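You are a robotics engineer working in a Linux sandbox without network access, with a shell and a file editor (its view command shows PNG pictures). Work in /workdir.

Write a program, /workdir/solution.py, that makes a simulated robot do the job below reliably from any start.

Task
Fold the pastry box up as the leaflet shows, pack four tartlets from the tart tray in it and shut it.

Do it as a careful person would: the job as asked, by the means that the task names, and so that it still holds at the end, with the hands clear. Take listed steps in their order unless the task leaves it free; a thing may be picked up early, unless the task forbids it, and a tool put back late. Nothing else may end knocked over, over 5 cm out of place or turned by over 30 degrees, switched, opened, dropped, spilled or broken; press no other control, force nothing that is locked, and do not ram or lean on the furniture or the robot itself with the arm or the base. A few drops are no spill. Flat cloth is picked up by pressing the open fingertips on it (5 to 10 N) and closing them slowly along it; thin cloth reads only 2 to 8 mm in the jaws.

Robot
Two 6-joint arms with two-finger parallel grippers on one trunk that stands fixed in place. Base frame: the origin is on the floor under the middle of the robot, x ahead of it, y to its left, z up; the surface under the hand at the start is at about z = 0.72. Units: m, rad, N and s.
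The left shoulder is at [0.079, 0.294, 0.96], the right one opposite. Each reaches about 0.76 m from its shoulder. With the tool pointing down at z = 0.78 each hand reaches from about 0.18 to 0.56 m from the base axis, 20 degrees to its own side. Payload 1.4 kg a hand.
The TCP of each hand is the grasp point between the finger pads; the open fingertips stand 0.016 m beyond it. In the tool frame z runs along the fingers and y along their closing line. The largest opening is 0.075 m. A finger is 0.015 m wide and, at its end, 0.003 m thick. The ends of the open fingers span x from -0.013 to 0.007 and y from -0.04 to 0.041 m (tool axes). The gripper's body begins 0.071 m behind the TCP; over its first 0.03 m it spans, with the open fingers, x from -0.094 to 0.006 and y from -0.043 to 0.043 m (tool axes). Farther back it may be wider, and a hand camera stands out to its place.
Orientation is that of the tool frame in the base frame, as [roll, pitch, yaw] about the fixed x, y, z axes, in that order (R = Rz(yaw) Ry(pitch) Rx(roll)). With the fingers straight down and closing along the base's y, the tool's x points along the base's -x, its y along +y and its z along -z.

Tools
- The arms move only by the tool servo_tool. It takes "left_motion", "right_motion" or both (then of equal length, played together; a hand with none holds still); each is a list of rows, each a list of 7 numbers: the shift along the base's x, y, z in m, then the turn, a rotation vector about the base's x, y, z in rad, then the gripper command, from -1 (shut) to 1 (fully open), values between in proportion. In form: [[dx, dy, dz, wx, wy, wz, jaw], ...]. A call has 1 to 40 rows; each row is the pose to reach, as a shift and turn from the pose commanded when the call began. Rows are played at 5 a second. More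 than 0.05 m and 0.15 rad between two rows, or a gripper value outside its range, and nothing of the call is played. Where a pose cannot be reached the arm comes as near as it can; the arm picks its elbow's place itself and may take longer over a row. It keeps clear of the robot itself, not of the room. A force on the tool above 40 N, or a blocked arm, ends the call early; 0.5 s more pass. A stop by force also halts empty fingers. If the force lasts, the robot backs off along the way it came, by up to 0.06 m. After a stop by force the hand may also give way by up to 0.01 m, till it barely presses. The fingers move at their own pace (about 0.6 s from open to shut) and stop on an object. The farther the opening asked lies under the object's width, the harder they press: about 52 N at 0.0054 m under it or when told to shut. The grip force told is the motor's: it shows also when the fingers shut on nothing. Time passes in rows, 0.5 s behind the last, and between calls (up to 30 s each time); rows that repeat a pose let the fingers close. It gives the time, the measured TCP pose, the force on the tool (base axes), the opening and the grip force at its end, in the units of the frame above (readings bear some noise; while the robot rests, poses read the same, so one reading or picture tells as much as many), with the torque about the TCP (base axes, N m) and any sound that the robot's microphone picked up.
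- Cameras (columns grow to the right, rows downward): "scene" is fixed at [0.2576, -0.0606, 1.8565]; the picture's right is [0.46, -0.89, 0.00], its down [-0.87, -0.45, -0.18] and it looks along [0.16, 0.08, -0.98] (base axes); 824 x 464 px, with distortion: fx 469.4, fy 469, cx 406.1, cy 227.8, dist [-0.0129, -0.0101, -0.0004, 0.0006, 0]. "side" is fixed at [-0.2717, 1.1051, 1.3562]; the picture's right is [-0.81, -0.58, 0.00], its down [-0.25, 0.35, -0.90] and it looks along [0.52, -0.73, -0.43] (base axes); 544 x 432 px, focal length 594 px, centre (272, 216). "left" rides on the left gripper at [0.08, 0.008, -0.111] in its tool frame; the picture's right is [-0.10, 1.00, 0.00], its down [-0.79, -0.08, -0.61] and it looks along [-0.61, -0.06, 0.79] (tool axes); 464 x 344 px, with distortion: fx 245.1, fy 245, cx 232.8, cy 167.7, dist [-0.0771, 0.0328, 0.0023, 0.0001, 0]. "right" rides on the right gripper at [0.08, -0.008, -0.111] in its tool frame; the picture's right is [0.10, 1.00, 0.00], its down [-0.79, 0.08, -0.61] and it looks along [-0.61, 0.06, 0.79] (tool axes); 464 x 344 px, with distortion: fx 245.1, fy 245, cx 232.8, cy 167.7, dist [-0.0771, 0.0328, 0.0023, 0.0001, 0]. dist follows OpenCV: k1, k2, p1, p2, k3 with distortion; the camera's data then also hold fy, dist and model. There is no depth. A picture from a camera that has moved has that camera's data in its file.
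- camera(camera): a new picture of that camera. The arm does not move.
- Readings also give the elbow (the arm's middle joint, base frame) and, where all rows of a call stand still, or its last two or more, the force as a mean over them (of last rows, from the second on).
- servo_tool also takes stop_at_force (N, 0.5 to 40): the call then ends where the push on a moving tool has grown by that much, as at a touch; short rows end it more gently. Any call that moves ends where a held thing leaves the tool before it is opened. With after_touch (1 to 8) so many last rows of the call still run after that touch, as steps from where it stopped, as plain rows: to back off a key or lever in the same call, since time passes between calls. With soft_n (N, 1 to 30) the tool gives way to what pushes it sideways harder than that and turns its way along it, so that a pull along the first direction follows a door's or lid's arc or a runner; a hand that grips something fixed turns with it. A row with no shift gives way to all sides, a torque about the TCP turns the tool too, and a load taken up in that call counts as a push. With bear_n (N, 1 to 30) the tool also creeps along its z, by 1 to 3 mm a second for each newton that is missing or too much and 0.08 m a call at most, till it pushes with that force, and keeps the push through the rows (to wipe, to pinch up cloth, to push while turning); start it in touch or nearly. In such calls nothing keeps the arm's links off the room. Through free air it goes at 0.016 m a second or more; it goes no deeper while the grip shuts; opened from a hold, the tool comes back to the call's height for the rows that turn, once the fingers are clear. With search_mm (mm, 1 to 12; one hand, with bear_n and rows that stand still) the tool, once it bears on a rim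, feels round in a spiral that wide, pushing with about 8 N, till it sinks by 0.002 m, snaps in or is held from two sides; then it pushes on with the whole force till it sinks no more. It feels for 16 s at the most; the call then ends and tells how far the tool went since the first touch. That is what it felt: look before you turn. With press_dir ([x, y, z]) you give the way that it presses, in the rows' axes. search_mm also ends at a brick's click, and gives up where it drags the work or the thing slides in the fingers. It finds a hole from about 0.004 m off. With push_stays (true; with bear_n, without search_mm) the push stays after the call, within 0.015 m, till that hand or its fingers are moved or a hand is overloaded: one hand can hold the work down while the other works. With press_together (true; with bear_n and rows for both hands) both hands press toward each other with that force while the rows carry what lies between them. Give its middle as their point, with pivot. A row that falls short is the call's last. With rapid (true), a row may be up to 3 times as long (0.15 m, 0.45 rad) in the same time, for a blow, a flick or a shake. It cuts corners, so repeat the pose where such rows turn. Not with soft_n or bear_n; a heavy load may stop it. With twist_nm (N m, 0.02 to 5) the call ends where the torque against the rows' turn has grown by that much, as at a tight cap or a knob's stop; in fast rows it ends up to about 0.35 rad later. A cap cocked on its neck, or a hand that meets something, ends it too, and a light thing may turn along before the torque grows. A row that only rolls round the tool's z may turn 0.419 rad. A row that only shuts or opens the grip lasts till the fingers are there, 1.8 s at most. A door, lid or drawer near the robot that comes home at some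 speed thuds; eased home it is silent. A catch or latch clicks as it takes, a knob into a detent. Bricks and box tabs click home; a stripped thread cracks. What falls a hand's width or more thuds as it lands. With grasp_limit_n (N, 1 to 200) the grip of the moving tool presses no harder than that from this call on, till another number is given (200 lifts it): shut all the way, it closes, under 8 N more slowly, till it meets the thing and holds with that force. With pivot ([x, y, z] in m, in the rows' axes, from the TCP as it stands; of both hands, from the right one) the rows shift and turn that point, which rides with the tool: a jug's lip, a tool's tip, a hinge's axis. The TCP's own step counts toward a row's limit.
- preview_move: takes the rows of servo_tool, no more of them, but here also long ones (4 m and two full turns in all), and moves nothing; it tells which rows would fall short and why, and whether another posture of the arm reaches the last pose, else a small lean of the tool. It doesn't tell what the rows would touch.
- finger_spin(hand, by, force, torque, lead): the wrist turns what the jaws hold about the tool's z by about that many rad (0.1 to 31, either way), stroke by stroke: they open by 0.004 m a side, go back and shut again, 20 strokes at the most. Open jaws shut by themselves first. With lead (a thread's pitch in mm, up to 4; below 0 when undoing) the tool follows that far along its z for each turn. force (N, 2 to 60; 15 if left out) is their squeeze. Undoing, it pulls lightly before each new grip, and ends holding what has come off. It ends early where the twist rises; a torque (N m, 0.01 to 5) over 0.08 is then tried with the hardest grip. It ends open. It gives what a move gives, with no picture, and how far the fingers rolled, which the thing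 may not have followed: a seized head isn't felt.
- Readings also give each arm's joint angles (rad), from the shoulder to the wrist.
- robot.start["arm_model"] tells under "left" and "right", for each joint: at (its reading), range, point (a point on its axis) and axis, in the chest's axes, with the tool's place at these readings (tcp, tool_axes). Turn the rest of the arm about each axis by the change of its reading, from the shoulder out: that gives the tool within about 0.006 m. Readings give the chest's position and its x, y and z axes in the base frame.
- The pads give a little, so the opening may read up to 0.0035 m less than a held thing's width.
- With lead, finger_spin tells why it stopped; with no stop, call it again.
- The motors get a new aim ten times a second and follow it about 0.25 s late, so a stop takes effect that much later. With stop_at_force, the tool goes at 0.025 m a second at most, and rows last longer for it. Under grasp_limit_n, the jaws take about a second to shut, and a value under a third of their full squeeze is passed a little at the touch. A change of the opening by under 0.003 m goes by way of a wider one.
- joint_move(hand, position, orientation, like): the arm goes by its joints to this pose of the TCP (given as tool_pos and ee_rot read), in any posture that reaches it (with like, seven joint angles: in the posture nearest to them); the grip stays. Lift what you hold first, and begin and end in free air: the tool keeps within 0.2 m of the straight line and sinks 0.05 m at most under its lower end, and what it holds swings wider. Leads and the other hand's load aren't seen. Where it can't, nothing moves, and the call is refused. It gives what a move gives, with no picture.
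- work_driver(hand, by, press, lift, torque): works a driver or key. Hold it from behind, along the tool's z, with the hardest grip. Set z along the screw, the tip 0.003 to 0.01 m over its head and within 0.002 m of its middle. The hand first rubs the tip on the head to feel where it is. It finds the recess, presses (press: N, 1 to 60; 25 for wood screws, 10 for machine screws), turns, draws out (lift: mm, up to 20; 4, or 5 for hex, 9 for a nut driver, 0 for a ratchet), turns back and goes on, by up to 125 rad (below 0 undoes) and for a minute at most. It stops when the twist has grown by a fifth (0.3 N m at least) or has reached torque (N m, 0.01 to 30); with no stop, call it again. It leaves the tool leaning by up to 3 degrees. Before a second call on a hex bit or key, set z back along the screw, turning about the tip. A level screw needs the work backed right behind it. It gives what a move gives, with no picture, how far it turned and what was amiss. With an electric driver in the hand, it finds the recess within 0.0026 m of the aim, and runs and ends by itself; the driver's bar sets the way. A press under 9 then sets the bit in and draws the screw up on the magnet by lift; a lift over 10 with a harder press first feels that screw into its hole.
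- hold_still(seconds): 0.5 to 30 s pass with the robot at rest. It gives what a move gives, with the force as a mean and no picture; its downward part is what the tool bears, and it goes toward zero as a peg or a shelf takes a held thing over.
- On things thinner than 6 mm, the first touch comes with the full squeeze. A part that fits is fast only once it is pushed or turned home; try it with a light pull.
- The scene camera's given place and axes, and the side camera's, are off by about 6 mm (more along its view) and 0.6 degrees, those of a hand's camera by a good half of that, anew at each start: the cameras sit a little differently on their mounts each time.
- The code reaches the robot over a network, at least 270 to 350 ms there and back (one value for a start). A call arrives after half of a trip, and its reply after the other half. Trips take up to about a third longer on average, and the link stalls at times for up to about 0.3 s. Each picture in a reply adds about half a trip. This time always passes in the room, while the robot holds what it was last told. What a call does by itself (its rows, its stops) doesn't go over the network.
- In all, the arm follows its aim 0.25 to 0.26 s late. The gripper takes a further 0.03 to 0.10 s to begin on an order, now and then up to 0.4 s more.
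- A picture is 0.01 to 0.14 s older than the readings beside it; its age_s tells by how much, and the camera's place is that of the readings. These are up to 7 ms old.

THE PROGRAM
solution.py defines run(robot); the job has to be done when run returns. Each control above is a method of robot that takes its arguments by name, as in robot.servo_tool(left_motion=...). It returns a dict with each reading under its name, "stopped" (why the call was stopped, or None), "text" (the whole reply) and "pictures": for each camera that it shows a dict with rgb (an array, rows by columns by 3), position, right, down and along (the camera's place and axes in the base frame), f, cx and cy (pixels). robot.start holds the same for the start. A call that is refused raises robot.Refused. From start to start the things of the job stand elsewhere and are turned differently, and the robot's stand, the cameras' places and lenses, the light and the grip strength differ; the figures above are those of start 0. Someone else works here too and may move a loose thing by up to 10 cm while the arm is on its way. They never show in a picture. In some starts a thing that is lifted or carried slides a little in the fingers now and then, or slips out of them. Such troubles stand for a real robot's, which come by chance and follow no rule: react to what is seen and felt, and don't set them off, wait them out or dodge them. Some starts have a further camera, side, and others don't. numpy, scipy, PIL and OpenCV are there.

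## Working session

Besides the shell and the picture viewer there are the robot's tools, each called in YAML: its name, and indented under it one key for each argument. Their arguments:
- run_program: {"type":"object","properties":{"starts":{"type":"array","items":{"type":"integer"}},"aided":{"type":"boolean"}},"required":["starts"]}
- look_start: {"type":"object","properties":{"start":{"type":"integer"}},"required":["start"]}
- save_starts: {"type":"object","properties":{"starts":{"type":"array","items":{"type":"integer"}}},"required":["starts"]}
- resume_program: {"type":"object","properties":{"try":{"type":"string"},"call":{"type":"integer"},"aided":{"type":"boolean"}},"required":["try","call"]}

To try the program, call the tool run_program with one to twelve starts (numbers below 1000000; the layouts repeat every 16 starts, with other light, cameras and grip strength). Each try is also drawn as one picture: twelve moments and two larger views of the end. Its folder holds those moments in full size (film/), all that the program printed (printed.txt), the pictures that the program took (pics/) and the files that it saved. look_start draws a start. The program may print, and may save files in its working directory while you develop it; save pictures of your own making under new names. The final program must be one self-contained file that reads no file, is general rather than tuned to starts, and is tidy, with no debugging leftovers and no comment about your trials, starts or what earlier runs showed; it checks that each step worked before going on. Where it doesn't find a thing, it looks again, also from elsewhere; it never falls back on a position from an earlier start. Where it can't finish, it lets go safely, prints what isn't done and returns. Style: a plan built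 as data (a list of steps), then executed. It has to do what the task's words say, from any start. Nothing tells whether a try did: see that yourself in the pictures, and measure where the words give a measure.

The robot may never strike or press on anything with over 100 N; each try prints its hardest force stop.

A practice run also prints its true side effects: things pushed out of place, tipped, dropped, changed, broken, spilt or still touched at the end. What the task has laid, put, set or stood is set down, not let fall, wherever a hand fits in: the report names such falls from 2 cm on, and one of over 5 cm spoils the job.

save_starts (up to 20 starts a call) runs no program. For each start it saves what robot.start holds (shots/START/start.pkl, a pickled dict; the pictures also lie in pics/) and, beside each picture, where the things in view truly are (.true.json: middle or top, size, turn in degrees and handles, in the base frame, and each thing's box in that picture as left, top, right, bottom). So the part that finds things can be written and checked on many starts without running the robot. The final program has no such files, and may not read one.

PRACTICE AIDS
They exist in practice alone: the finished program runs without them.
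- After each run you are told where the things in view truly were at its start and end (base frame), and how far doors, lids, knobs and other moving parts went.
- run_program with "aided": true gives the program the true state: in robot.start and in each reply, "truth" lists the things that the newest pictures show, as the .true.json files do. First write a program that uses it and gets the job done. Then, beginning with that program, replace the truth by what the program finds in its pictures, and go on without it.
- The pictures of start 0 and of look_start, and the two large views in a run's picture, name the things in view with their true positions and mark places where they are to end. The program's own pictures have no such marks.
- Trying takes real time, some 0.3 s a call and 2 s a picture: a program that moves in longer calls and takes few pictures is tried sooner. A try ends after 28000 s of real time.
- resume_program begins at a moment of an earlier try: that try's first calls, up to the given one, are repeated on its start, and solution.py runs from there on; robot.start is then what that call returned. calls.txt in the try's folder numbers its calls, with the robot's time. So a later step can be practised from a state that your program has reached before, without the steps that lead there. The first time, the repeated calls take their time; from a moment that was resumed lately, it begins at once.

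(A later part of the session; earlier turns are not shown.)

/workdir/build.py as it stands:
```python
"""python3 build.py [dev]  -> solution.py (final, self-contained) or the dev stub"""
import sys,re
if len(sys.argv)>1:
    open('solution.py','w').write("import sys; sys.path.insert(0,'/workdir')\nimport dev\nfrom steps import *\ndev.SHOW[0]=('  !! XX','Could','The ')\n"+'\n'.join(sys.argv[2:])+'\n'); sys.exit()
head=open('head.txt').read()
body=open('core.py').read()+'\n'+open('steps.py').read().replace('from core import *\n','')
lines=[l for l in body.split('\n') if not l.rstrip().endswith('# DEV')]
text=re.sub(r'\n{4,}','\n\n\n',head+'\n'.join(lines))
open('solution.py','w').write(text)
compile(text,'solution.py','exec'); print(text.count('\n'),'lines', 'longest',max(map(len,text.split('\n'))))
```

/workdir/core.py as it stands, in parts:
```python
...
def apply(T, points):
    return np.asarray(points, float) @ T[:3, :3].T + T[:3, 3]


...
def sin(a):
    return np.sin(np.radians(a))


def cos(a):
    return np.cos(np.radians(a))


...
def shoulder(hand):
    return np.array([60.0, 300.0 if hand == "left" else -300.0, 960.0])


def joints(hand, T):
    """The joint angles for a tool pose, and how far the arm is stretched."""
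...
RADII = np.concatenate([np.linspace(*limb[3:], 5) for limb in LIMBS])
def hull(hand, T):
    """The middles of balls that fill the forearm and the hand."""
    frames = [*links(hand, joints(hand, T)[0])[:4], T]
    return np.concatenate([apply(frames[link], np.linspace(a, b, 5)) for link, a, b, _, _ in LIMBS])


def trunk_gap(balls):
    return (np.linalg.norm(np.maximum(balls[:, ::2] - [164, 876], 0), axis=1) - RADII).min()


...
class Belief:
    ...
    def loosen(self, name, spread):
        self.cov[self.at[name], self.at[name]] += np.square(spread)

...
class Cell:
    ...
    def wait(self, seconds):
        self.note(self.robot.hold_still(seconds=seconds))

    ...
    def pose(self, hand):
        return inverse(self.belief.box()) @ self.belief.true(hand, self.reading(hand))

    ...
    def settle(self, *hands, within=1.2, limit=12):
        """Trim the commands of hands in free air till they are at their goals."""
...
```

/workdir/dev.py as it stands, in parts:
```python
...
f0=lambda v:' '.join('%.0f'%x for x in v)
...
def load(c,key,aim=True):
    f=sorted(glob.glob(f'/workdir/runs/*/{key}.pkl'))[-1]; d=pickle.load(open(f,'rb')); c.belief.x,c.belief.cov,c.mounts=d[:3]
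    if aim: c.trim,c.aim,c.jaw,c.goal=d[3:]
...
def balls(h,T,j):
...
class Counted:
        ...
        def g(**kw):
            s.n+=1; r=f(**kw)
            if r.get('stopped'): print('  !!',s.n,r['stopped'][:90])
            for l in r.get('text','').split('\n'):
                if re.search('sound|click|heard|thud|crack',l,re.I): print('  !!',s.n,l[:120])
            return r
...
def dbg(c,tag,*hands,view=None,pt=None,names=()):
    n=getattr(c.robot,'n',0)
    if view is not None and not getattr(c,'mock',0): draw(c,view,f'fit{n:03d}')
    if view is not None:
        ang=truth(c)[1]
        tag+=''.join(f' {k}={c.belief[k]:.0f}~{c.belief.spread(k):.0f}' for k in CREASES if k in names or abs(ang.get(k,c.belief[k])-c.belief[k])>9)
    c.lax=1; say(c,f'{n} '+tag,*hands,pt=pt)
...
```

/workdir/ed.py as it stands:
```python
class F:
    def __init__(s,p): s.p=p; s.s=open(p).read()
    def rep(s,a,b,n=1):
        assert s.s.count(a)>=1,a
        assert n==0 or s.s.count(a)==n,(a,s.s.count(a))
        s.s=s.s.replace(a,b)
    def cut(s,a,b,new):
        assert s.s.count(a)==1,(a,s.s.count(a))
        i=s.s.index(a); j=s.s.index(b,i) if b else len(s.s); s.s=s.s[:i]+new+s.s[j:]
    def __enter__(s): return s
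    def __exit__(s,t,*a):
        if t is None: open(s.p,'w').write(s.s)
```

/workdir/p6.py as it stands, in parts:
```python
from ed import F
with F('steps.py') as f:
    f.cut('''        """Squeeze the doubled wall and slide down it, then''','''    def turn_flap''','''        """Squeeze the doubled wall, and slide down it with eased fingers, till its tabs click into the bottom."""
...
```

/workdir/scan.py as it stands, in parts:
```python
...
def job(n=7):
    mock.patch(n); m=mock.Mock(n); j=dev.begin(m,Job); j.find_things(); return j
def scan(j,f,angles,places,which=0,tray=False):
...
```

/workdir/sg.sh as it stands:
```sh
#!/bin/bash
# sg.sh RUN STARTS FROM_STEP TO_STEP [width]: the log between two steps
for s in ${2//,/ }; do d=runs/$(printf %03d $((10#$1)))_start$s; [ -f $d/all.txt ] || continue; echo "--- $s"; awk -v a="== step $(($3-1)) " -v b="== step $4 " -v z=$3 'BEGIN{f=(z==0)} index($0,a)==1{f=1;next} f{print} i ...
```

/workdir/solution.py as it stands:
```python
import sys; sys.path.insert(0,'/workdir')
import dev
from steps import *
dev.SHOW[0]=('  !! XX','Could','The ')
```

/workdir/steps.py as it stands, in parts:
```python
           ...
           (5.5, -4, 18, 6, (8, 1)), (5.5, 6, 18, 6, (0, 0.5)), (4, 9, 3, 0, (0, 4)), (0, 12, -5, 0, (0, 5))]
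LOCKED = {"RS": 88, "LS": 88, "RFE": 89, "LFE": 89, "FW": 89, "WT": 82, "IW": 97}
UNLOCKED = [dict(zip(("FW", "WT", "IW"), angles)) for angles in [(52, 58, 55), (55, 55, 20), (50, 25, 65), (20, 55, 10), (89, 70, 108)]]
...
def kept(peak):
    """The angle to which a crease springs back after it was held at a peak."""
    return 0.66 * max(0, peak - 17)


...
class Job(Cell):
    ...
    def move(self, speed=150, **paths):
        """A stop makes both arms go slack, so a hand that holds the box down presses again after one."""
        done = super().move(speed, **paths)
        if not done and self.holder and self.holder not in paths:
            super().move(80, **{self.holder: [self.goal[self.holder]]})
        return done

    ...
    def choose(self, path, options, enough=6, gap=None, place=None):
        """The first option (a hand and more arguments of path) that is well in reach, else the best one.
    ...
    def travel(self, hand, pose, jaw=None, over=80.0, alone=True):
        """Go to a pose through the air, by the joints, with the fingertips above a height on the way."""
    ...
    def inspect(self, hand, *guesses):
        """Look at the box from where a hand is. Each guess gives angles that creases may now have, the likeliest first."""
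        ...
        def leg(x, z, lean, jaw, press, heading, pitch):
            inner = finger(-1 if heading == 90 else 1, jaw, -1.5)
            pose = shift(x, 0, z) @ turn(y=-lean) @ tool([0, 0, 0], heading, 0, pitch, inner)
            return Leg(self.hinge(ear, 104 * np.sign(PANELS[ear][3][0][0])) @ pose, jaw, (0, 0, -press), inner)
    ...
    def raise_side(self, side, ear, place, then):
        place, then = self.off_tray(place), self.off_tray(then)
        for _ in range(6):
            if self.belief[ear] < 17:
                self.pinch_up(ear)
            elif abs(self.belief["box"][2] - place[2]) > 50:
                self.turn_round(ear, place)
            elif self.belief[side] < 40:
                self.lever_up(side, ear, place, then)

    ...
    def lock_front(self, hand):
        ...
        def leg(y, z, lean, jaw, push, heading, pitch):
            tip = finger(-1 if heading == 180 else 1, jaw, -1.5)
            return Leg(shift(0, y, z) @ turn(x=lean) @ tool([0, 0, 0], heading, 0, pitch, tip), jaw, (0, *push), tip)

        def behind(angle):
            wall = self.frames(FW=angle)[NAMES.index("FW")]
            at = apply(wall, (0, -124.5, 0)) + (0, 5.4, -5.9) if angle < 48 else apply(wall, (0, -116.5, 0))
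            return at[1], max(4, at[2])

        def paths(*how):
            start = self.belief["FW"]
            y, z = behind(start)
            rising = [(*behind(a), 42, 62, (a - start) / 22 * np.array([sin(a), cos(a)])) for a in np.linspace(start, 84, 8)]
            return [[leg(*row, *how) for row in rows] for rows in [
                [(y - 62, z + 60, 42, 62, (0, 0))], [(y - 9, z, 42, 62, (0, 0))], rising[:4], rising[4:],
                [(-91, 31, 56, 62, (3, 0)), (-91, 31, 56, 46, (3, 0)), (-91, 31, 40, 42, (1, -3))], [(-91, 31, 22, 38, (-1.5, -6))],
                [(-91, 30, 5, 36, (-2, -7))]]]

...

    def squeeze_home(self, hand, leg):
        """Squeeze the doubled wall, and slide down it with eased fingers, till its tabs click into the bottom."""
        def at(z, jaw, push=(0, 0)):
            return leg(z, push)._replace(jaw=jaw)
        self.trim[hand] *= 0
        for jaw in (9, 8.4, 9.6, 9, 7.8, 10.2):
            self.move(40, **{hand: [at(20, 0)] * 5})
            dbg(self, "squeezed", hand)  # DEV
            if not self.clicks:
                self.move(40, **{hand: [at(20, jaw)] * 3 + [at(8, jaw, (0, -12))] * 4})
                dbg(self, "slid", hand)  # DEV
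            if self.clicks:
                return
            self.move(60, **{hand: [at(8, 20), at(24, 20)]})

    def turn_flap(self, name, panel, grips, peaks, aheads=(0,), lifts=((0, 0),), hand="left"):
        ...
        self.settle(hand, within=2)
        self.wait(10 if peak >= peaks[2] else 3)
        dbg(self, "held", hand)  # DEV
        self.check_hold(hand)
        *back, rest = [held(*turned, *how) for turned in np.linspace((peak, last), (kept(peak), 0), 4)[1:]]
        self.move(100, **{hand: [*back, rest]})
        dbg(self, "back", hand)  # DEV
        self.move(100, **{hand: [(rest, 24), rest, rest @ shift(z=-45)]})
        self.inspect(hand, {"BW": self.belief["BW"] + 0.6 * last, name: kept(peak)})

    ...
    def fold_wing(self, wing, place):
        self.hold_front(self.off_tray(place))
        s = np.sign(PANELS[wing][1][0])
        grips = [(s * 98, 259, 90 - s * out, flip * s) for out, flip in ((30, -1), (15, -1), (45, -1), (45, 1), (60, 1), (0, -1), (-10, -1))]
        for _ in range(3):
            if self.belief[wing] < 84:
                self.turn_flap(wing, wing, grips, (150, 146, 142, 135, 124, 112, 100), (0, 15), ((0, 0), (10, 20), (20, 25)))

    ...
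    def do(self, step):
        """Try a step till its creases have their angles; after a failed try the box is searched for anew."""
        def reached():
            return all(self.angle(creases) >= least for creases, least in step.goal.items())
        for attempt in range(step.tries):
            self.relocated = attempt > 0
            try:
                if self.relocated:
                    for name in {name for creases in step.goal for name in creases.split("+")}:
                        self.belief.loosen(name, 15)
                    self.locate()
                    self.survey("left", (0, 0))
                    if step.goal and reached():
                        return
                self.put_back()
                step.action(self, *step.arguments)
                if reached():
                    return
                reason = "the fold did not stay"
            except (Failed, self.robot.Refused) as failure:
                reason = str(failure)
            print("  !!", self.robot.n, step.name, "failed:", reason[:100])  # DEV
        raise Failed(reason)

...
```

```bash
cd /workdir; for d in runs/100_start*; do echo "$d: $(grep -c '^== step' $d/all.txt) $(tail -1 $d/all.txt | sed -E 's/ +/ /g' | cut -c1-150)"; grep '!!' $d/all.txt | grep -v 'heard: click' | cut -c1-130; done
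```

```text
runs/100_start32: 22 == step 21 shut [] call 606 t1411 | box -7 6 1 y2 t0 RS92 LS90 RFE90 FW89 WT86 IW93 LID96 RW89 LW88 TUCK83 
  !! reach left hand out of reach, approached as far as the arm can: row 11 (row 11: the arm would meet the robot's body; short by
  !! reach left hand out of reach, approached as far as the arm can: row 1 (row 1: the arm would meet the robot's body; short by 0
  !! reach left hand out of reach, approached as far as the arm can: row 3 (row 3: the arm would meet the robot's body; short by 0
  !! reach left hand out of reach, approached as far as the arm can: row 1 (row 1: the arm would meet the robot's body; short by 0
  !! reach left hand out of reach, approached as far as the arm can: row 3 (row 3: the arm would meet the robot's body; short by 0
  !! reach left hand out of reach, approached as far as the arm can: row 1 (row 1: the arm would meet the robot's body; short by 0
  !! 316 fold the left wing in failed: the left hand did not get to its place
  !! reach left hand out of reach, approached as far as the arm can: row 11 (row 11: the arm would meet the robot's body; short by
  !! reach left hand out of reach, approached as far as the arm can: row 1 (row 1: the arm would meet the robot's body; short by 0
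  !! reach left hand out of reach, approached as far as the arm can: row 2 (row 2: the arm would meet the robot's body; short by 0
  !! reach left hand out of reach, approached as far as the arm can: row 1 (row 1: the arm would meet the robot's body; short by 0
  !! reach left hand out of reach, approached as far as the arm can: row 2 (row 2: the arm would meet the robot's body; short by 0
  !! reach left hand out of reach, approached as far as the arm can: row 1 (row 1: the arm would meet the robot's body; short by 0
  !! 346 fold the left wing in failed: the left hand did not get to its place
  !! reach left hand out of reach, approached as far as the arm can: row 1 (row 1: joint 6 at its end (1 is at the shoulder); shor
  !! 400 fold the left wing in failed: the card is not in the fingers
  !! 428 fold the lid's flap in failed: the card is not in the fingers
runs/100_start34: 18 Could not fold the lid's flap in: the card is not in the fingers. Not done: fold the lid's flap in; bring the box to the tray; pack four tartlets; shu
  !! 96 stopped in row 9 (left hand): the held thing left the tool; the commanded pose is now the 
  !! tray moved -1 -20
  !! reach left hand out of reach, approached as far as the arm can: row 10 (row 10: the arm would meet the robot's body; short by
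  !! reach left hand out of reach, approached as far as the arm can: row 1 (row 1: the arm would meet the robot's body; short by 0
  !! reach left hand out of reach, approached as far as the arm can: row 2 (row 2: the arm would meet the robot's body; short by 0
  !! reach left hand out of reach, approached as far as the arm can: row 1 (row 1: the arm would meet the robot's body; short by 0
  !! reach left hand out of reach, approached as far as the arm can: row 2 (row 2: the arm would meet the robot's body; short by 0
  !! reach left hand out of reach, approached as far as the arm can: row 1 (row 1: the arm would meet the robot's body; short by 0
  !! 314 fold the left wing in failed: the left hand did not get to its place
  !! reach left hand out of reach, approached as far as the arm can: row 11 (row 11: the arm would meet the robot's body; short by
  !! reach left hand out of reach, approached as far as the arm can: row 1 (row 1: the arm would meet the robot's body; short by 0
  !! reach left hand out of reach, approached as far as the arm can: row 2 (row 2: the arm would meet the robot's body; short by 0
  !! reach left hand out of reach, approached as far as the arm can: row 1 (row 1: the arm would meet the robot's body; short by 0
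  !! reach left hand out of reach, approached as far as the arm can: row 2 (row 2: the arm would meet the robot's body; short by 0
  !! reach left hand out of reach, approached as far as the arm can: row 1 (row 1: the arm would meet the robot's body; short by 0
  !! 346 fold the left wing in failed: the left hand did not get to its place
  !! reach left hand out of reach, approached as far as the arm can: row 2 (row 2: the arm would meet the robot's body; short by 0
  !! 402 fold the lid's flap in failed: the card is not in the fingers
  !! 430 fold the lid's flap in failed: the card is not in the fingers
  !! 457 fold the lid's flap in failed: the card is not in the fingers
  !! 483 fold the lid's flap in failed: the card is not in the fingers
runs/100_start35: 22 == step 21 shut [] call 521 t1225 | box -1 -10 1 y-2 t0 LS90 RFE90 LFE89 FW89 WT83 IW96 LID96 RW89 LW88 TUCK83 
runs/100_start36: 22 == step 21 shut [] call 538 t1235 | box -2 -11 1 y-2 t0 LS90 RFE90 LFE89 FW89 WT86 IW93 LID96 RW89 LW87 TUCK83 
  !! 56 raise the right side failed: the box is not where it was
  !! 363 fold the lid's flap in failed: the card is not in the fingers
  !! 504 stopped in row 2 (left hand): the force on the tool passed its limit at 40 N (the readings
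runs/100_start37: 13 Could not roll the inner wall over the ears and lock it: the tabs did not click. Not done: roll the inner wall over the ears and lock it; raise the ba
  !! 220 stopped in row 1 (right hand): the arm was blocked (hand on something outside); the comman
  !! 244 roll the inner wall over the ears and lock it failed: the tabs did not click
  !! 274 stopped in row 1 (right hand): the held thing left the tool; the commanded pose is now the
  !! 288 roll the inner wall over the ears and lock it failed: the tabs did not click
  !! 327 roll the inner wall over the ears and lock it failed: the tabs did not click
  !! 365 roll the inner wall over the ears and lock it failed: the tabs did not click
runs/100_start39: 22 == step 21 shut [] call 559 t1316 | box -4 -1 1 y-0 t0 RS90 RFE89 LFE89 FW89 WT82 IW97 LID96 RW88 LW88 TUCK83 
  !! 259 roll the inner wall over the ears and lock it failed: the tabs did not click
  !! reach left hand out of reach, approached as far as the arm can: row 9 (row 9: joint 6 at its end (1 is at the shoulder); shor
  !! reach left hand out of reach, approached as far as the arm can: row 1 (row 1: joint 6 at its end (1 is at the shoulder); shor
runs/100_start40: 13 Could not roll the inner wall over the ears and lock it: the box does not slide. Not done: roll the inner wall over the ears and lock it; raise the ba
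  !! reach left hand out of reach, approached as far as the arm can: row 1 (row 1: the arm can't take that pose from this posture;
  !! 124 set the left side upright failed: the card is not in the fingers
  !! 251 roll the inner wall over the ears and lock it failed: the tabs did not click
  !! 290 roll the inner wall over the ears and lock it failed: the tabs did not click
  !! 329 roll the inner wall over the ears and lock it failed: the tabs did not click
  !! 360 roll the inner wall over the ears and lock it failed: the box does not slide
runs/100_start42: 17 Could not fold the left wing in: the left hand did not get to its place. Not done: fold the left wing in; fold the lid's flap in; bring the box to the
  !! reach left hand out of reach, approached as far as the arm can: row 11 (row 11: the arm would meet the robot's body; short by
  !! reach left hand out of reach, approached as far as the arm can: row 1 (row 1: the arm would meet the robot's body; short by 0
  !! reach left hand out of reach, approached as far as the arm can: row 2 (row 2: the arm would meet the robot's body; short by 0
  !! reach left hand out of reach, approached as far as the arm can: row 1 (row 1: the arm would meet the robot's body; short by 0
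  !! reach left hand out of reach, approached as far as the arm can: row 2 (row 2: the arm would meet the robot's body; short by 0
  !! reach left hand out of reach, approached as far as the arm can: row 1 (row 1: the arm would meet the robot's body; short by 0
  !! 321 fold the left wing in failed: the left hand did not get to its place
  !! reach left hand out of reach, approached as far as the arm can: row 11 (row 11: the arm would meet the robot's body; short by
  !! reach left hand out of reach, approached as far as the arm can: row 1 (row 1: the arm would meet the robot's body; short by 0
  !! reach left hand out of reach, approached as far as the arm can: row 2 (row 2: the arm would meet the robot's body; short by 0
  !! reach left hand out of reach, approached as far as the arm can: row 1 (row 1: the arm would meet the robot's body; short by 0
  !! reach left hand out of reach, approached as far as the arm can: row 2 (row 2: the arm would meet the robot's body; short by 0
  !! reach left hand out of reach, approached as far as the arm can: row 1 (row 1: the arm would meet the robot's body; short by 0
  !! 353 fold the left wing in failed: the left hand did not get to its place
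  !! reach left hand out of reach, approached as far as the arm can: row 11 (row 11: the arm would meet the robot's body; short by
  !! reach left hand out of reach, approached as far as the arm can: row 1 (row 1: the arm would meet the robot's body; short by 0
  !! reach left hand out of reach, approached as far as the arm can: row 2 (row 2: the arm would meet the robot's body; short by 0
  !! reach left hand out of reach, approached as far as the arm can: row 1 (row 1: the arm would meet the robot's body; short by 0
  !! reach left hand out of reach, approached as far as the arm can: row 2 (row 2: the arm would meet the robot's body; short by 0
  !! reach left hand out of reach, approached as far as the arm can: row 1 (row 1: the arm would meet the robot's body; short by 0
  !! 385 fold the left wing in failed: the left hand did not get to its place
  !! reach left hand out of reach, approached as far as the arm can: row 11 (row 11: the arm would meet the robot's body; short by
  !! reach left hand out of reach, approached as far as the arm can: row 1 (row 1: the arm would meet the robot's body; short by 0
  !! reach left hand out of reach, approached as far as the arm can: row 2 (row 2: the arm would meet the robot's body; short by 0
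  !! reach left hand out of reach, approached as far as the arm can: row 1 (row 1: the arm would meet the robot's body; short by 0
  !! reach left hand out of reach, approached as far as the arm can: row 2 (row 2: the arm would meet the robot's body; short by 0
  !! reach left hand out of reach, approached as far as the arm can: row 1 (row 1: the arm would meet the robot's body; short by 0
  !! 417 fold the left wing in failed: the left hand did not get to its place
runs/100_start43: 22 == step 21 shut [] call 518 t1191 | box -1 -10 1 y-2 t0 LS90 RFE90 LFE89 FW89 WT82 IW97 LID96 RW88 LW88 TUCK83 
runs/100_start44: 22 == step 21 shut [] call 508 t1225 | box -2 0 1 y-0 t0 RS90 RFE90 LFE89 FW89 WT85 IW94 LID96 RW87 LW88 TUCK83 
  !! reach left hand out of reach, approached as far as the arm can: row 3 (row 3: joint 6 at its end (1 is at the shoulder); shor
  !! reach left hand out of reach, approached as far as the arm can: row 3 (row 3: joint 6 at its end (1 is at the shoulder); shor
runs/100_start45: 13 Could not roll the inner wall over the ears and lock it: the tabs did not click. Not done: roll the inner wall over the ears and lock it; raise the ba
  !! 255 roll the inner wall over the ears and lock it failed: the tabs did not click
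  !! 312 roll the inner wall over the ears and lock it failed: the tabs did not click
  !! 333 stopped in row 8 (right hand): the held thing left the tool; the commanded pose is now the
  !! 360 roll the inner wall over the ears and lock it failed: the tabs did not click
  !! 384 stopped in row 8 (right hand): the held thing left the tool; the commanded pose is now the
  !! 411 roll the inner wall over the ears and lock it failed: the tabs did not click
runs/100_start47: 22 == step 21 shut [] call 499 t1151 | box 0 -6 1 y-1 t0 LS89 RFE89 LFE89 FW89 WT83 IW96 LID96 RW89 LW89 TUCK83 
  !! 235 raise the back wall failed: the box is not where it was
  !! reach left hand out of reach, approached as far as the arm can: row 4 (row 4: joint 6 at its end (1 is at the shoulder); shor
```

```bash
cd /workdir && for s in 42 32 34; do DROP='RBE|LBE|RS|LS|RFE|LFE|FW|WT|IW' N=7 ./sg.sh 100 $s 17 17 290 | grep -v '^choose right'| cut -c1-290; done; for s in 35 36 39 43 44 47; do PAT='choose left' ./sg.sh 100 $s 17 17; done
```

```text
--- 42
309 holding | r -25 -85 23 F 0 0 7 w9 g26 | box -1 -4 1 y0 BW41 TUCK-1 
choose left 124 15 0 0 -98 259 135 -1 slack 4
 !! reach left hand out of reach, approached as far as the arm can: row 11 (row 11: the arm would meet the robot's body; short by 0.024 m and 0 rad)
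 !! reach left hand out of reach, approached as far as the arm can: row 1 (row 1: the arm would meet the robot's body; short by 0.024 m and 0 rad)
313 short 2 -1 -49 0 -1 0 q 64 -16 138 53 38 22 want 63 -16 138 53 37 21 | l -129 223 204 F -0 1 0 w36 | box -1 -4 1 y0 TUCK-1 
 !! reach left hand out of reach, approached as far as the arm can: row 2 (row 2: the arm would meet the robot's body; short by 0.009 m and 0.017 rad)
 !! reach left hand out of reach, approached as far as the arm can: row 1 (row 1: the arm would meet the robot's body; short by 0.024 m and 0 rad)
--- 32
304 holding | r -22 -84 26 F 1 0 11 w9 g29 | box 0 5 1 y0 BW42 TUCK-1 
choose left 124 15 0 0 -98 259 135 -1 slack 4
 !! reach left hand out of reach, approached as far as the arm can: row 11 (row 11: the arm would meet the robot's body; short by 0.013 m and 0 rad)
 !! reach left hand out of reach, approached as far as the arm can: row 1 (row 1: the arm would meet the robot's body; short by 0.019 m and 0 rad)
308 short 1 -0 -38 -0 -0 0 q 65 -10 139 51 40 23 want 66 -11 137 54 40 23 | l -128 229 187 F -1 -0 -0 w36 | box 0 5 1 y-1 TUCK-1 
 !! reach left hand out of reach, approached as far as the arm can: row 3 (row 3: the arm would meet the robot's body; short by 0.035 m and 0 rad)
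 !! reach left hand out of reach, approached as far as the arm can: row 1 (row 1: the arm would meet the robot's body; short by 0.017 m and 0 rad)
--- 34
302 holding | r -23 -85 26 F 3 3 8 w8 g29 | box -15 1 1 y0 BW41 TUCK-1 
choose left 124 15 0 0 -98 259 135 -1 slack 4
 !! reach left hand out of reach, approached as far as the arm can: row 10 (row 10: the arm would meet the robot's body; short by 0.005 m and 0.035 rad)
 !! reach left hand out of reach, approached as far as the arm can: row 1 (row 1: the arm would meet the robot's body; short by 0.025 m and 0.017 rad)
306 short -4 -6 -49 -1 -2 -0 q 60 -15 137 55 43 19 want 62 -16 139 56 41 21 | l -123 226 206 F 0 1 1 w36 | box -15 1 1 y0 TUCK-1 
 !! reach left hand out of reach, approached as far as the arm can: row 2 (row 2: the arm would meet the robot's body; short by 0.015 m and 0.035 rad)
 !! reach left hand out of reach, approached as far as the arm can: row 1 (row 1: the arm would meet the robot's body; short by 0.025 m and 0.017 rad)
--- 35
choose left 142 15 0 0 -98 259 135 -1 slack -0
choose left 150 0 10 20 -98 259 120 1 slack 3
--- 36
choose left 135 15 0 0 -98 259 135 -1 slack 4
choose left 150 0 10 20 -98 259 120 1 slack 4
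--- 39
choose left 135 15 0 0 -98 259 135 -1 slack 1
choose left 150 15 20 25 -98 259 105 1 slack 4
--- 43
choose left 142 15 0 0 -98 259 135 -1 slack 1
choose left 150 0 10 20 -98 259 120 1 slack 4
--- 44
choose left 135 15 0 0 -98 259 135 -1 slack 2
choose left 150 0 20 25 -98 259 105 1 slack 3
choose left 150 0 20 25 -98 259 105 1 slack 4
--- 47
choose left 135 15 0 0 -98 259 135 -1 slack 4
choose left 150 0 20 25 -98 259 105 1 slack 4
choose left 150 0 10 20 -98 259 120 1 slack 3
```

```bash
cd /workdir && for s in 34 36; do DROP='RBE|LBE|RS|LS|RFE|LFE|FW|WT|IW|RW|LW' N=16 ./sg.sh 100 $s 18 18 130; done
```

```text
--- 34
choose left 104 0 0 -20 0 299 130 -1 slack 4
398 see 0.16 | box -20 -0 1 y1 TUCK-1 
401 clamped | l 2 176 194 F 0 -1 -0 w0 g41 | box -20 -0 1 y1 TUCK-1 
 !! 402 fold the lid's flap in failed: the card is not in the fingers
406 found 0.61 scene 381 225 6 | box -15 -46 1 y0 TUCK-1 
choose left 0 slack 36
408 see 0.86 BW=59~1 | box -18 1 1 y0 BW42 
choose right -25 -15 1 slack 10
413 see 0.84 BW=59~1 | box -18 5 1 y0 BW42 TUCK-1 
417 clamped | r -20 -83 32 F 1 0 1 w8 g24 | box -18 4 2 y0 BW42 TUCK-1 
424 holding | r -21 -81 30 F -1 1 13 w8 g24 | box -19 7 1 y0 BW41 TUCK-1 
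choose left 104 0 0 -10 0 299 130 -1 slack 4
426 see 0.19 | box -19 7 1 y0 TUCK-1 
429 clamped | l 1 195 184 F -1 0 1 w0 g41 | box -19 7 1 y0 TUCK-1 
 !! 430 fold the lid's flap in failed: the card is not in the fingers
434 found 0.60 scene 387 219 5 | box -15 -37 1 y-0 TUCK-1 
--- 36
choose left 104 0 0 -10 0 299 130 -1 slack 4
357 see 0.00 | box 4 -13 1 y-0 TUCK-1 
362 clamped | l 2 202 181 F -0 1 -1 w0 g42 | box 4 -13 1 y-0 TUCK-1 
 !! 363 fold the lid's flap in failed: the card is not in the fingers
367 found 0.98 scene 393 176 6 | box 0 -8 1 y-2 TUCK-1 
choose left 0 slack 38
369 see 0.92 | box 2 -10 1 y-1 BW40 
choose right -25 -15 1 slack 8
372 see 0.98 | box 0 -7 1 y-2 BW40 TUCK-1 
376 clamped | r -22 -81 28 F 0 0 0 w9 g21 | box 0 -9 2 y-2 BW40 TUCK-1 
383 holding | r -23 -80 27 F 3 5 9 w9 g24 | box 0 -8 1 y-1 BW40 TUCK-1 
choose left 104 0 0 0 0 299 110 -1 slack 4
385 see 0.86 | box 3 -14 1 y-1 TUCK-1 
388 clamped | l 2 250 136 F 1 1 0 w2 g54 | box 3 -14 1 y-1 TUCK4 
389 turned | l 1 229 139 F -1 1 2 w2 g53 | box 2 -13 1 y-1 TUCK103 
391 held | l 2 231 137 F -0 -0 2 w2 g54 | box 2 -13 1 y-1 TUCK104 
```

```bash
cd /workdir && for s in 35 36 39 44 47 32 34 42; do echo -n "$s: "; ./sg.sh 100 $s 15 18 250 | grep -E ' see |^==|found|failed|choose left [0-9]+ [0-9]+ [0-9]' | head -26 | sed -E 's/^== step ([0-9]+).*/[\1]/; s/.*failed.*/FAIL/; s/choose left ([0-9]+) [0-9]+ (-?[0-9]+) (-?[0-9]+).*/(\3)/; s/^[0-9]+ (see|found) ([.0-9]+)(.*)\| box (-?[0-9]+) (-?[0-9]+) -?[0-9]+ y-?[0-9]+(.*)/\2 \3 b\4,\5 \6/; s/ (RBE|LBE|RS|LS|RFE|LFE|FW|WT|IW|RW|LW|TUCK)=?-?[0-9]+(~[0-9]+)?//g; s/ +/ /g' | tr '\n' '|'; echo; done; cat > t22.py <<'EOF'
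import pickle,glob,dev
from steps import *
for s,n in ((42,309),(32,304),(34,302),(36,0),(47,0),(44,0)):
    L=pickle.load(open(f'runs/100_start{s}/log.pkl','rb'))
    rows=[l for l in L if l[0]=='left' and 'short' in l[5]][:2] or [l for l in L if l[0]=='left' and 'clamped' in l[5]][-4:-1]
    for h,aim,read,F,T,tag in rows:
        b=hull(h,read); g=np.linalg.norm(np.maximum(b[:,::2]-[164,876],0),axis=1)-RADII; k=g.argmin()
        d=np.linalg.norm(b[:,:2]-shoulder(h)[:2],axis=1)-RADII
        print(s,tag[:12],joints(h,read)[0].round(),'gap %.0f limb %d'%(g[k],k//5),b[k].round(),'axis %.0f limb %d'%(d[5:].min(),(d[5:].argmin()+5)//5),b[5+d[5:].argmin()].round())
EOF
python3 t22.py
```

```text
35: 0.96 b0,-8 |(0)|0.93 b0,-11 LID-1 |0.96 BW=43~0 b1,-10 |[15]|(20)|0.96 b2,-9 |0.70 BW=43~0 b2,-11 |(0)|0.51 b1,-11 |0.50 BW=43~1 b1,-10 LID-2 |[16]|(0)|0.93 b6,-12 LID-1 |0.99 BW=41~1 b5,-11 |(20)|0.95 b5,-11 |0.96 BW=36~0 b4,-9 |[17]|(0)|0.78 b3,-9 |0.92 BW=34~0 b3,-10 LID-1 |[18]|
36: 0.86 b0,-10 |(0)|0.94 b3,-15 |0.88 BW=43~0 b3,-14 |[15]|(25)|0.97 b2,-14 |0.83 BW=43~0 b1,-13 LID2 |(0)|0.64 b1,-13 LID2 |0.81 BW=44~1 b-0,-13 LID1 |[16]|(0)|0.92 b3,-13 LID2 |0.99 BW=45~1 b3,-13 |(20)|0.92 b4,-13 |0.42 BW=57~15 b4,-13 |[17]|(-10)|0.00 b4,-13 |FAIL|0.98 scene 393 176 6 b0,-8 |0.92 b2,-10 BW40 |0.98 b0,-7 BW40 |(0)|
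39: 0.94 b-4,2 |(0)|0.94 b2,-5 LID-1 |0.82 BW=45~1 b2,-4 |[15]|(25)|0.99 b1,-4 |0.93 BW=41~0 b-1,2 |(0)|0.51 b-1,1 |0.39 BW=41~15 b-2,-0 LID-2 |[16]|(0)|0.98 b-1,-3 LID-1 |0.99 BW=41~1 b-2,-2 |(25)|0.93 b-0,-1 |0.83 BW=41~0 b-3,2 LID-1 |[17]|(0)|0.88 b-4,2 LID-1 |0.93 BW=41~0 b-4,0 |[18]|
44: 0.91 b-1,3 |(0)|0.99 b3,1 |0.74 BW=45~1 b3,1 |[15]|(25)|0.98 b3,0 |0.88 BW=44~0 b2,3 LID4 |(0)|0.58 b2,2 LID4 |0.52 BW=43~1 b1,1 LID5 |[16]|(0)|0.96 b-1,1 LID5 |0.99 BW=45~1 b-2,0 LID5 |(25)|0.87 b-1,1 LID5 |0.80 BW=42~0 b-2,4 |(25)|0.99 b-1,3 |0.86 BW=42~0 b-3,6 LID-2 |[17]|(0)|0.77 b-4,6 LID-2 |0.95 BW=42~0 b-3,4 |[18]|
47: 0.97 b1,-2 |(0)|0.99 b3,-7 LID4 |0.92 BW=46~0 b5,-9 LID5 |[15]|(20)|0.98 b4,-9 LID5 |0.83 BW=44~0 b2,-3 LID4 |(0)|0.45 b2,-3 LID4 |0.57 BW=44~1 b3,-4 LID3 |[16]|(0)|0.96 b2,-9 LID3 |0.99 BW=44~1 b2,-7 LID2 |(25)|0.96 b3,-6 LID3 |0.88 BW=41~0 b1,-4 |(20)|0.94 b3,-6 |0.95 BW=38~0 b4,-4 |[17]|(0)|0.72 b3,-6 |0.93 BW=38~0 b2,-7 |[18]|
32: 0.95 b-4,9 |(0)|0.93 b2,6 |0.95 BW=44~0 b4,6 |[15]|(25)|0.97 b3,7 |0.73 BW=44~0 b2,8 |(0)|0.56 b1,8 |0.82 BW=44~2 b-0,8 |[16]|(0)|FAIL|0.97 scene 400 171 4 b-4,9 |0.89 b-3,8 BW42 |0.91 b-4,10 BW42 |(20)|FAIL|0.97 scene 394 172 4 b-4,9 |0.92 b-3,9 BW41 |0.95 b-3,9 BW41 |(20)|0.93 b-3,6 |0.97 BW=43~0 b-3,6 LID-1 |(25)|
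34: 0.93 b-16,4 |(0)|0.58 b-14,6 |0.98 BW=44~0 b-12,6 |[15]|(25)|0.97 b-11,6 |0.83 BW=45~0 b-12,5 LID7 |(0)|0.63 b-12,5 LID7 |0.72 BW=47~1 b-13,5 LID6 |[16]|(0)|FAIL|0.96 scene 396 173 5 b-16,3 LID7 |0.89 b-16,2 BW41 |0.91 b-18,5 BW41 |(0)|FAIL|0.94 scene 392 175 5 b-15,3 LID8 |0.93 b-15,2 BW41 |0.88 b-17,4 BW41 |(0)|0.80 b-16,2 LID8 |0.91 BW=50~0 b-17,2 LID7 |(25)|
42: 0.93 b0,-0 |(0)|1.00 b0,-3 |0.96 BW=43~0 b1,-4 |[15]|(25)|0.99 b2,-4 |0.85 BW=46~0 b1,-4 LID4 |(0)|0.66 b1,-4 LID4 |0.74 BW=46~1 b-0,-4 LID6 |[16]|(0)|FAIL|0.92 scene 393 173 5 b1,-1 LID6 |0.88 b1,-2 BW41 |0.89 b-1,1 BW41 |(0)|FAIL|0.95 scene 392 175 5 b1,-1 LID6 |0.82 b0,-3 BW41 |0.93 b-1,1 BW41 |(0)|FAIL|0.94 scene 394 176 5 b1,-0 LID6 |0.81 b2,-1 BW41 |
42 313 short 2  [ 64. -16. 138.  53.  38.  22.] gap 77 limb 5 [165. 453. 961.] axis 61 limb 3 [ 94. 366. 987.]
42 317 short 1  [ 63. -15. 138.  53.  38.  22.] gap 76 limb 5 [166. 453. 960.] axis 61 limb 3 [ 94. 367. 985.]
32 308 short 1  [ 65. -10. 139.  51.  40.  23.] gap 54 limb 5 [157. 458. 938.] axis 63 limb 3 [ 89. 371. 973.]
32 312 short -0 [ 66.  -9. 140.  50.  40.  23.] gap 51 limb 5 [157. 458. 935.] axis 63 limb 3 [ 90. 371. 969.]
34 306 short -4 [ 60. -15. 137.  55.  43.  19.] gap 72 limb 7 [224. 405. 929.] axis 57 limb 3 [ 95. 362. 997.]
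34 310 short -4 [ 60. -15. 137.  55.  43.  19.] gap 72 limb 7 [224. 405. 929.] axis 57 limb 3 [ 95. 362. 997.]
36 331 clamped [ 55.  -3. 152.  16.  39.  10.] gap 8 limb 3 [122. 359. 898.] axis 72 limb 3 [122. 359. 898.]
36 346 clamped [  8. -10. 138.  45.  84. 100.] gap 89 limb 6 [247. 325. 927.] axis 149 limb 1 [ 255.  327. 1119.]
36 362 clamped [ 35.  -1. 132.  19.  46.   6.] gap 73 limb 3 [218. 390. 944.] axis 168 limb 3 [218. 390. 944.]
47 303 clamped [ 54.  -1. 151.  16.  40.   8.] gap 9 limb 3 [128. 362. 899.] axis 78 limb 3 [128. 362. 899.]
47 317 clamped [ 14.  -4. 133.  48.  78. 109.] gap 97 limb 6 [256. 343. 927.] axis 169 limb 4 [239. 303. 954.]
47 333 clamped [ 12.  -1. 131.  48.  81. 100.] gap 103 limb 6 [264. 337. 925.] axis 183 limb 4 [253. 294. 952.]
44 302 clamped [ 53.  -4. 153.  17.  43.  11.] gap 6 limb 3 [121. 358. 896.] axis 70 limb 3 [121. 358. 896.]
44 314 clamped [ 12.  -5. 134.  50.  80. 112.] gap 91 limb 6 [248. 341. 928.] axis 159 limb 4 [229. 301. 955.]
44 330 clamped [ 13.  -1. 131.  52.  79. 106.] gap 96 limb 6 [261. 345. 916.] axis 173 limb 4 [243. 298. 957.]
```

```bash
cd /workdir && for s in 40 45 37 39; do echo "--$s"; DROP='RBE|LBE|BW|LID|RW|LW' NOBOX=1 ./sg.sh 100 $s 13 13 150 | awk '/failed/{exit} {print}' | grep -vE 'around|turned|pinned|choose left 1?[0-9][0-9] 30|press (9|13|19) ' | tail -n +2 | sed -E 's/\| [lr] [-0-9]+ [-0-9]+ [-0-9]+ F/F/; s/aim -?[0-9]+ [0-9]+ has/has/; s/ +/ /g' | awk 'NR>4' | head -22 | cut -c1-100; done
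```

```text
--40
218 held F -1 1 14 w2 g52 t1 RS79 LS74 RFE73 LFE69 FW15 WT102 IW9 
219 back F 0 -0 -1 w2 g52 RS79 LS74 RFE73 LFE69 FW18 WT75 IW3 
221 see 0.88 RS=88~1 FW=15~3 WT=65~9 IW=1~10 RS79 LS74 RFE73 LFE69 FW18 WT59 IW1 
223 see 0.78 RS79 LS74 RFE73 LFE69 FW18 IW1 
choose right 180 0 slack 5
226 see 0.90 RS79 LS74 RFE73 LFE69 FW17 WT59 IW1 
227 has -0 -128 4 F -2 -3 2 w61 RS79 LS74 RFE73 LFE69 FW17 WT59 IW1 
231 has -0 -111 19 F 2 -2 -1 w61 RS79 LS74 RFE73 LFE69 FW40 WT59 IW1 
233 has -0 -92 30 F 0 -5 -3 w62 g2 RS78 LS70 RFE91 LFE97 FW85 WT54 IW1 
234 has -1 -91 30 F -1 -5 2 w42 RS80 LS72 RFE100 LFE108 FW90 WT59 IW2 
238 has -0 -94 32 F -2 -1 7 w38 g3 RS82 LS77 RFE100 LFE114 FW89 WT69 IW8 
242 has -2 -92 35 F -0 -1 12 w35 RS84 LS84 RFE103 LFE122 FW91 WT73 IW16 
243 press 7 has -2 -90 36 F -1 -4 11 w35 g10 RS85 LS86 RFE103 LFE123 FW92 WT74 IW18 
245 press 11 has -1 -90 34 F -1 -4 15 w35 g8 RS86 LS88 RFE103 LFE124 FW91 WT76 IW17 
247 press 16 has -0 -91 33 F 0 0 21 w34 g5 RS87 LS88 RFE103 LFE124 FW91 WT79 IW15 
249 press 22 has -1 -93 30 F 1 1 26 w34 g5 RS87 LS89 RFE103 LFE124 FW91 WT80 IW15 
251 see 0.96 RFE=72~2 FW=57~4 WT=61~10 IW=55~11 RS86 LS70 RFE84 LFE74 FW56 WT60 IW6 
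--45
219 held F -1 -2 9 w2 g52 t1 RS78 LS78 RFE72 LFE69 FW19 WT87 IW5 
220 back F 2 5 -1 w2 g52 t1 RS78 LS78 RFE72 LFE69 FW24 WT62 IW3 
222 see 0.98 FW=19~5 WT=54~10 IW=4~11 t1 RS78 LS78 RFE72 LFE69 FW24 WT50 IW1 
225 see 0.77 t1 RS78 LS78 RFE72 LFE69 FW24 WT50 IW1 
choose right 180 0 slack 6
228 see 0.63 RS78 LS78 RFE72 LFE68 FW24 WT50 IW1 
229 has -0 -128 6 F 0 -0 1 w62 RS78 LS78 RFE72 LFE68 FW24 WT50 IW1 
233 has -0 -109 21 F 0 0 -3 w62 RS77 LS75 RFE74 LFE72 FW45 WT50 IW1 
236 has -0 -92 30 F -2 -7 -0 w62 g3 RS77 LS74 RFE89 LFE90 FW84 WT48 IW1 
239 has 1 -90 32 F -1 -4 2 w41 RS78 LS75 RFE102 LFE104 FW92 WT50 IW6 
242 has -1 -91 32 F -2 -4 5 w39 RS81 LS79 RFE104 LFE110 FW92 WT63 IW11 
246 has -1 -91 34 F -1 -3 8 w36 RS83 LS83 RFE104 LFE111 FW92 WT65 IW28 
247 press 7 has -1 -89 35 F -1 -4 10 w34 g2 RS84 LS84 RFE104 LFE111 FW92 WT65 IW32 
249 press 11 has 0 -90 35 F 0 0 16 w34 g2 RS84 LS85 RFE104 LFE111 FW91 WT67 IW30 
251 press 16 has 0 -91 34 F -1 -0 20 w34 g2 RS85 LS86 RFE103 LFE111 FW91 WT69 IW28 
253 press 22 has -0 -93 31 F 1 1 26 w34 g2 RS85 LS86 RFE102 LFE109 FW90 WT71 IW28 
255 see 0.96 RFE=69~3 FW=58~4 WT=59~10 IW=54~11 RS83 LS76 RFE82 LFE78 FW57 WT50 IW13 
--37
203 held F -0 -3 10 w2 g53 t1 RS78 LS79 RFE72 LFE70 FW11 WT95 IW3 
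204 back F 1 4 -0 w2 g53 RS78 LS79 RFE72 LFE70 FW15 WT69 IW3 
206 see 0.88 FW=12~4 WT=58~10 IW=7~10 RS78 LS79 RFE72 LFE70 FW16 WT55 IW1 
209 see 0.86 RS78 LS79 RFE72 LFE70 FW16 WT55 IW1 
choose right 0 0 slack 4
212 see 0.62 RS78 LS79 RFE72 LFE69 FW17 WT55 IW1 
213 has -1 -129 5 F -1 -1 0 w61 RS78 LS79 RFE72 LFE69 FW17 WT55 IW1 
217 has 1 -112 19 F 1 -1 -2 w62 g2 RS78 LS79 RFE72 LFE70 FW35 WT55 IW1 
 !! 220 stopped in row 1 (right hand): the arm was blocked (hand on something outside); the comman
223 has 1 -81 35 F 1 -3 -2 w62 RS76 LS74 RFE91 LFE92 FW85 WT51 IW1 
227 has -1 -87 35 F -0 -1 3 w42 RS76 LS76 RFE88 LFE89 FW82 WT58 IW7 
231 has -1 -88 34 F -2 1 6 w38 RS79 LS79 RFE88 LFE88 FW82 WT61 IW27 
235 has -1 -86 36 F -0 0 6 w36 RS82 LS82 RFE90 LFE91 FW84 WT65 IW39 
236 press 7 has -1 -87 22 F -0 2 3 w34 g2 RS88 LS88 RFE89 LFE89 FW86 WT89 IW45 
238 press 11 has -1 -80 17 F 1 -1 2 w26 g4 RS90 LS90 RFE89 LFE89 FW88 WT98 IW46 
240 press 16 has 1 -80 19 F -1 -1 2 w31 g4 RS90 LS90 RFE89 LFE89 FW87 WT96 IW39 
242 press 22 has -1 -79 20 F -0 -1 2 w29 g2 RS90 LS90 RFE89 LFE89 FW87 WT97 IW39 
244 see 0.90 RFE=71~3 LFE=70~3 FW=59~4 WT=56~9 IW=53~10 RS87 LS82 RFE84 LFE80 FW48 WT57 IW23 
--39
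224 held F -1 2 12 w2 g52 t1 RS78 LS79 RFE73 LFE69 FW30 WT90 IW7 
225 back F -1 2 1 w2 g52 t1 RS78 LS79 RFE73 LFE69 FW30 WT65 IW2 
227 see 0.87 FW=25~5 WT=60~10 IW=-0~10 RS78 LS79 RFE73 LFE69 FW28 WT51 IW1 
229 see 0.84 RS78 LS79 RFE73 LFE69 FW28 WT51 IW1 
choose right 180 0 slack 5
232 see 0.58 RS78 LS79 RFE73 LFE69 FW28 WT51 IW1 
233 has -0 -127 10 F -3 -2 3 w61 RS78 LS79 RFE73 LFE69 FW28 WT51 IW1 
237 has -0 -108 21 F 1 0 -2 w62 RS78 LS76 RFE74 LFE73 FW45 WT51 IW1 
240 has -1 -91 30 F -0 -4 -2 w62 g2 RS78 LS74 RFE87 LFE88 FW83 WT51 IW1 
243 has -1 -90 32 F -2 -2 1 w41 RS78 LS76 RFE101 LFE104 FW92 WT51 IW5 
246 has -1 -90 32 F -0 -1 7 w39 g3 RS82 LS80 RFE103 LFE108 FW91 WT66 IW11 
250 has 0 -91 36 F -2 -2 11 w36 RS84 LS84 RFE104 LFE111 FW92 WT71 IW19 
251 press 7 has -0 -89 36 F -2 -4 10 w35 g7 RS85 LS86 RFE105 LFE110 FW92 WT72 IW22 
253 press 11 has 0 -89 35 F -1 -1 16 w34 g6 RS86 LS86 RFE104 LFE110 FW91 WT74 IW21 
255 press 16 has 1 -90 34 F -0 0 21 w34 g4 RS86 LS87 RFE104 LFE110 FW91 WT76 IW20 
257 press 22 has 0 -93 31 F -1 -1 26 w34 g4 RS87 LS87 RFE102 LFE107 FW89 WT78 IW19 
259 see 0.92 RFE=71~3 LFE=69~12 FW=59~4 WT=59~9 IW=52~10 RS84 LS78 RFE83 LFE79 FW56 WT52 IW7 
```

```bash
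cd /workdir && cat > p7.py <<'EOF'
from ed import F
with F('core.py') as f:
    f.rep('''    return (np.linalg.norm(np.maximum(balls[:, ::2] - [164, 876], 0), axis=1) - RADII).min()
''','''    """How far the balls are from the trunk, and those of the hand from the arms' feet."""
    trunk = np.linalg.norm(np.maximum(balls[:, ::2] - [164, 876], 0), axis=1)
    foot = np.linalg.norm(np.maximum(abs(abs(balls) - shoulder("left")) - [0, 0, 80], 0), axis=1) - 62
    return min((trunk - RADII).min(), (foot - RADII)[10:].min())
''')
with F('steps.py') as f:
    f.rep('''        self.inspect(hand, {"BW": self.belief["BW"] + 0.6 * last, name: kept(peak)})''',
          '''        self.belief.loosen("BW", 4)
        self.inspect(hand, {name: kept(peak)})''')
    f.rep('''                        self.belief.loosen(name, 15)
''','''                        self.belief.loosen(name, 15)
                    self.belief.loosen("BW", self.belief["BW"] / 4)
''')
    f.cut('''        def paths(*how):
            start = self.belief["FW"]''','''    def squeeze_home''','''        def rising(*how):
            start = self.belief["FW"]
            y, z = behind(start)
            return [leg(y - 62, z + 60, 42, 62, (0, 0), *how), leg(y - 9, z, 42, 62, (0, 0), *how)] + [
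                leg(*behind(a), 42, 62, (a - start) / 22 * np.array([sin(a), cos(a)]), *how) for a in np.linspace(start, 82, 8)]

        def tipping(y, *how):
            return [leg(y, 31, *row, *how) for row in TIPPING]

        def height():
            return apply(self.pose(hand), self.goal[hand].point)[2]

        def follow(legs, limit=20):
            self.move(50, **{hand: legs})
            self.settle(hand, within=2, limit=limit)
            dbg(self, f"aim {f0(apply(legs[-1].pose, legs[-1].point)[1:])} has {f0(apply(self.pose(hand), legs[-1].point))}", hand)  # DEV

        def tip(y, presses):
            """With the wall still leaning out, so that the ears are not dragged in under it. Returns whether it went down."""
            *legs, lower, lowest = tipping(y, *how)
            for stage in legs, [lower], [lowest]:
                if height() > 24:
                    follow(stage, 8 if stage[0] is lowest else 14)
            for press in presses:
                if height() < 14:
                    break
                low = height() < 25
                self.trim[hand] *= not low
                step = leg(-92, 12, 0, 30, (0, -3), *how) if low else leg(y + 1, 26, 0, 35, (-1 - press / 6, -press), *how)
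                self.move(50, **{hand: [step, step]})
                dbg(self, f"press {press} has {f0(apply(self.pose(hand), step.point))}", hand)  # DEV
            return height() < 25
        _, *how = self.choose(lambda *how: rising(*how) + tipping(-96, *how), [
            (hand, heading, pitch) for heading in (180, 0) for pitch in (0, 10, -10, 20, -20, 30, -30)], 4)
        self.travel(hand, rising(*how)[0].pose, 62, over=75)
        self.inspect(hand)
        self.clicks += self.mock  # DEV
        _, near, *legs = rising(*how)
        for stage in [near], legs[:4], legs[4:]:
            follow(stage)
        self.wait(6)
        for y, presses in (-96, (7, 9, 11, 13, 15)), (-99, (7, 9, 11, 13, 15)), (-102, (7, 10, 13, 16, 19, 22, 22)):
            if tip(y, presses):
                self.squeeze_home(hand, lambda z, push: leg(-88.5, z, 0, 10, push, *how))
                break
            self.trim[hand] *= 0
            self.move(60, **{hand: [leg(y - 6, 30, 20, 50, (0, 0), *how), leg(y - 6, 28, 42, 62, (0, 0), *how)]})
        self.move(80, **{hand: [(self.goal[hand].pose, 45), leg(-100, 80, 0, 45, (0, 0), *how)]})
        self.inspect(hand, *[LOCKED] if self.clicks else UNLOCKED)

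''')
    f.rep('''LOCKED = {''','''TIPPING = [(56, 62, (2, 0)), (56, 48, (2, 0)), (40, 43, (0.5, -3)), (22, 39, (-1.5, -6)), (5, 37, (-2, -7))]
LOCKED = {''')
EOF
python3 p7.py; cat scan.py; DROP='RBE|RFE|FW|WT|IW|RW|LW' ./sg.sh 100 34 5 5 130 | head -24; grep -E '^== step 12 ' runs/100_start{40,45}/all.txt | cut -c1-80
```

```text
# scan(action, angles, places): the option that `choose` picks at each place
import sys,mock,dev,os,tempfile,time,copy
from steps import *
import steps
os.chdir(tempfile.mkdtemp()); dev.SHOW[0]=('zz',)
class Stop(Exception): pass
def job(n=7):
    mock.patch(n); m=mock.Mock(n); j=dev.begin(m,Job); j.find_things(); return j
def scan(j,f,angles,places,which=0,tray=False):
    P=print=dev._print
    if not tray: j.tray=standing(900,-900,0)
    for place in places:
        k=copy.copy(j); k.belief=copy.deepcopy(j.belief); k.aim=dict(j.aim); k.goal=dict(j.goal); k.jaw=dict(j.jaw); k.trim=copy.deepcopy(j.trim)
        for n,v in angles.items(): k.belief.expect(n,v,1)
        k.belief.expect('box',place,1); k.target=place; seen=[]
        def pr(*a,**kw):
            if a and a[0]=='choose':
                seen.append(' '.join(map(str,a[1:])))
                if len(seen)>which: raise Stop
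        steps.print=pr
        try: f(k,place)
        except (Stop,Failed): pass
        P(place,' ; '.join(seen),flush=True)
--- 34
choose left 90 0 slack 12
71 see 0.90 | box -17 -2 2 y-1 RS48 LS1 
76 closed | l -105 107 2 F -1 -0 26 w45 g16 | box -17 1 2 y-0 RS48 
77 rolled | l -106 95 19 F -2 -0 16 w40 g15 | box -17 1 2 y-1 RS48 LBE53 
80 see 0.95 LBE=22~3 | box -18 -1 1 y-1 RS48 LBE23 
choose left 0 50 -1 15 slack 2
82 see 0.82 | box -19 -2 1 y-1 RS48 LBE23 
86 clamped | l -91 90 30 F -1 4 8 w2 g52 | box -14 -17 1 y-1 RS48 LBE54 
89 turned | l -70 89 33 F -0 0 3 w2 g53 | box -22 -20 1 y-3 RS48 LS49 LBE53 
choose left 26 58 -1 51 slack 5
91 again | l -80 88 34 F -1 1 8 w2 g53 | box -24 -28 1 y-2 RS48 LS25 LBE47 
93 turned | l -56 93 20 F -1 -0 1 w1 g53 | box -33 -21 2 y-6 RS48 LS81 LBE52 
choose left 45 58 -1 70 slack 9
95 again | l -76 97 25 F 1 1 -1 w1 g53 | box -33 -28 1 y-2 RS48 LS46 LBE33 
 !! 96 stopped in row 9 (left hand): the held thing left the tool; the commanded pose is now the 
97 turned | l -63 97 17 F 0 -1 -1 w0 g41 | box -31 -29 1 y-2 RS48 LS44 LBE28 
choose left 0 slack 39
101 see 0.90 LS=45~1 LBE=28~2 | box -16 -2 1 y-1 RS48 LS44 LBE28 
== step 5 raise_side ['LS', 'LBE'] call 102 t224 | box -16 -2 1 y-1 RS48 LS44 LBE28 
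runs/100_start40/all.txt:== step 12 tip_over ['FW'] call 208 t516 | box -5 5 2 y
runs/100_start45/all.txt:== step 12 tip_over ['FW'] call 208 t502 | box -1 -3 2 
```

```bash
cd /workdir && sed -i 's/place, then = self.off_tray(place), self.off_tray(then)/place, then = self.off_tray(place, 18), self.off_tray(then, 18)/' steps.py && python3 build.py dev "dev.LAST[0]=13" && cat > t23.py <<'EOF'
from scan import *
import sys
j=job()
A=dict(LOCKED,RBE=80,LBE=80,RW=87,BW=int(sys.argv[1]))
scan(j,lambda k,p:k.fold_wing("LW",p),A,[(395,175,5),(410,175,5),(410,175,-5),(395,150,-5),(410,150,5),(420,160,-10),(410,150,15)],which=1)
EOF
(timeout 500 python3 t23.py 41 > v/s41.txt 2>&1 &); (timeout 500 python3 t23.py 47 > v/s47.txt 2>&1 &) ; sleep 1
```

```text
(no output)
```

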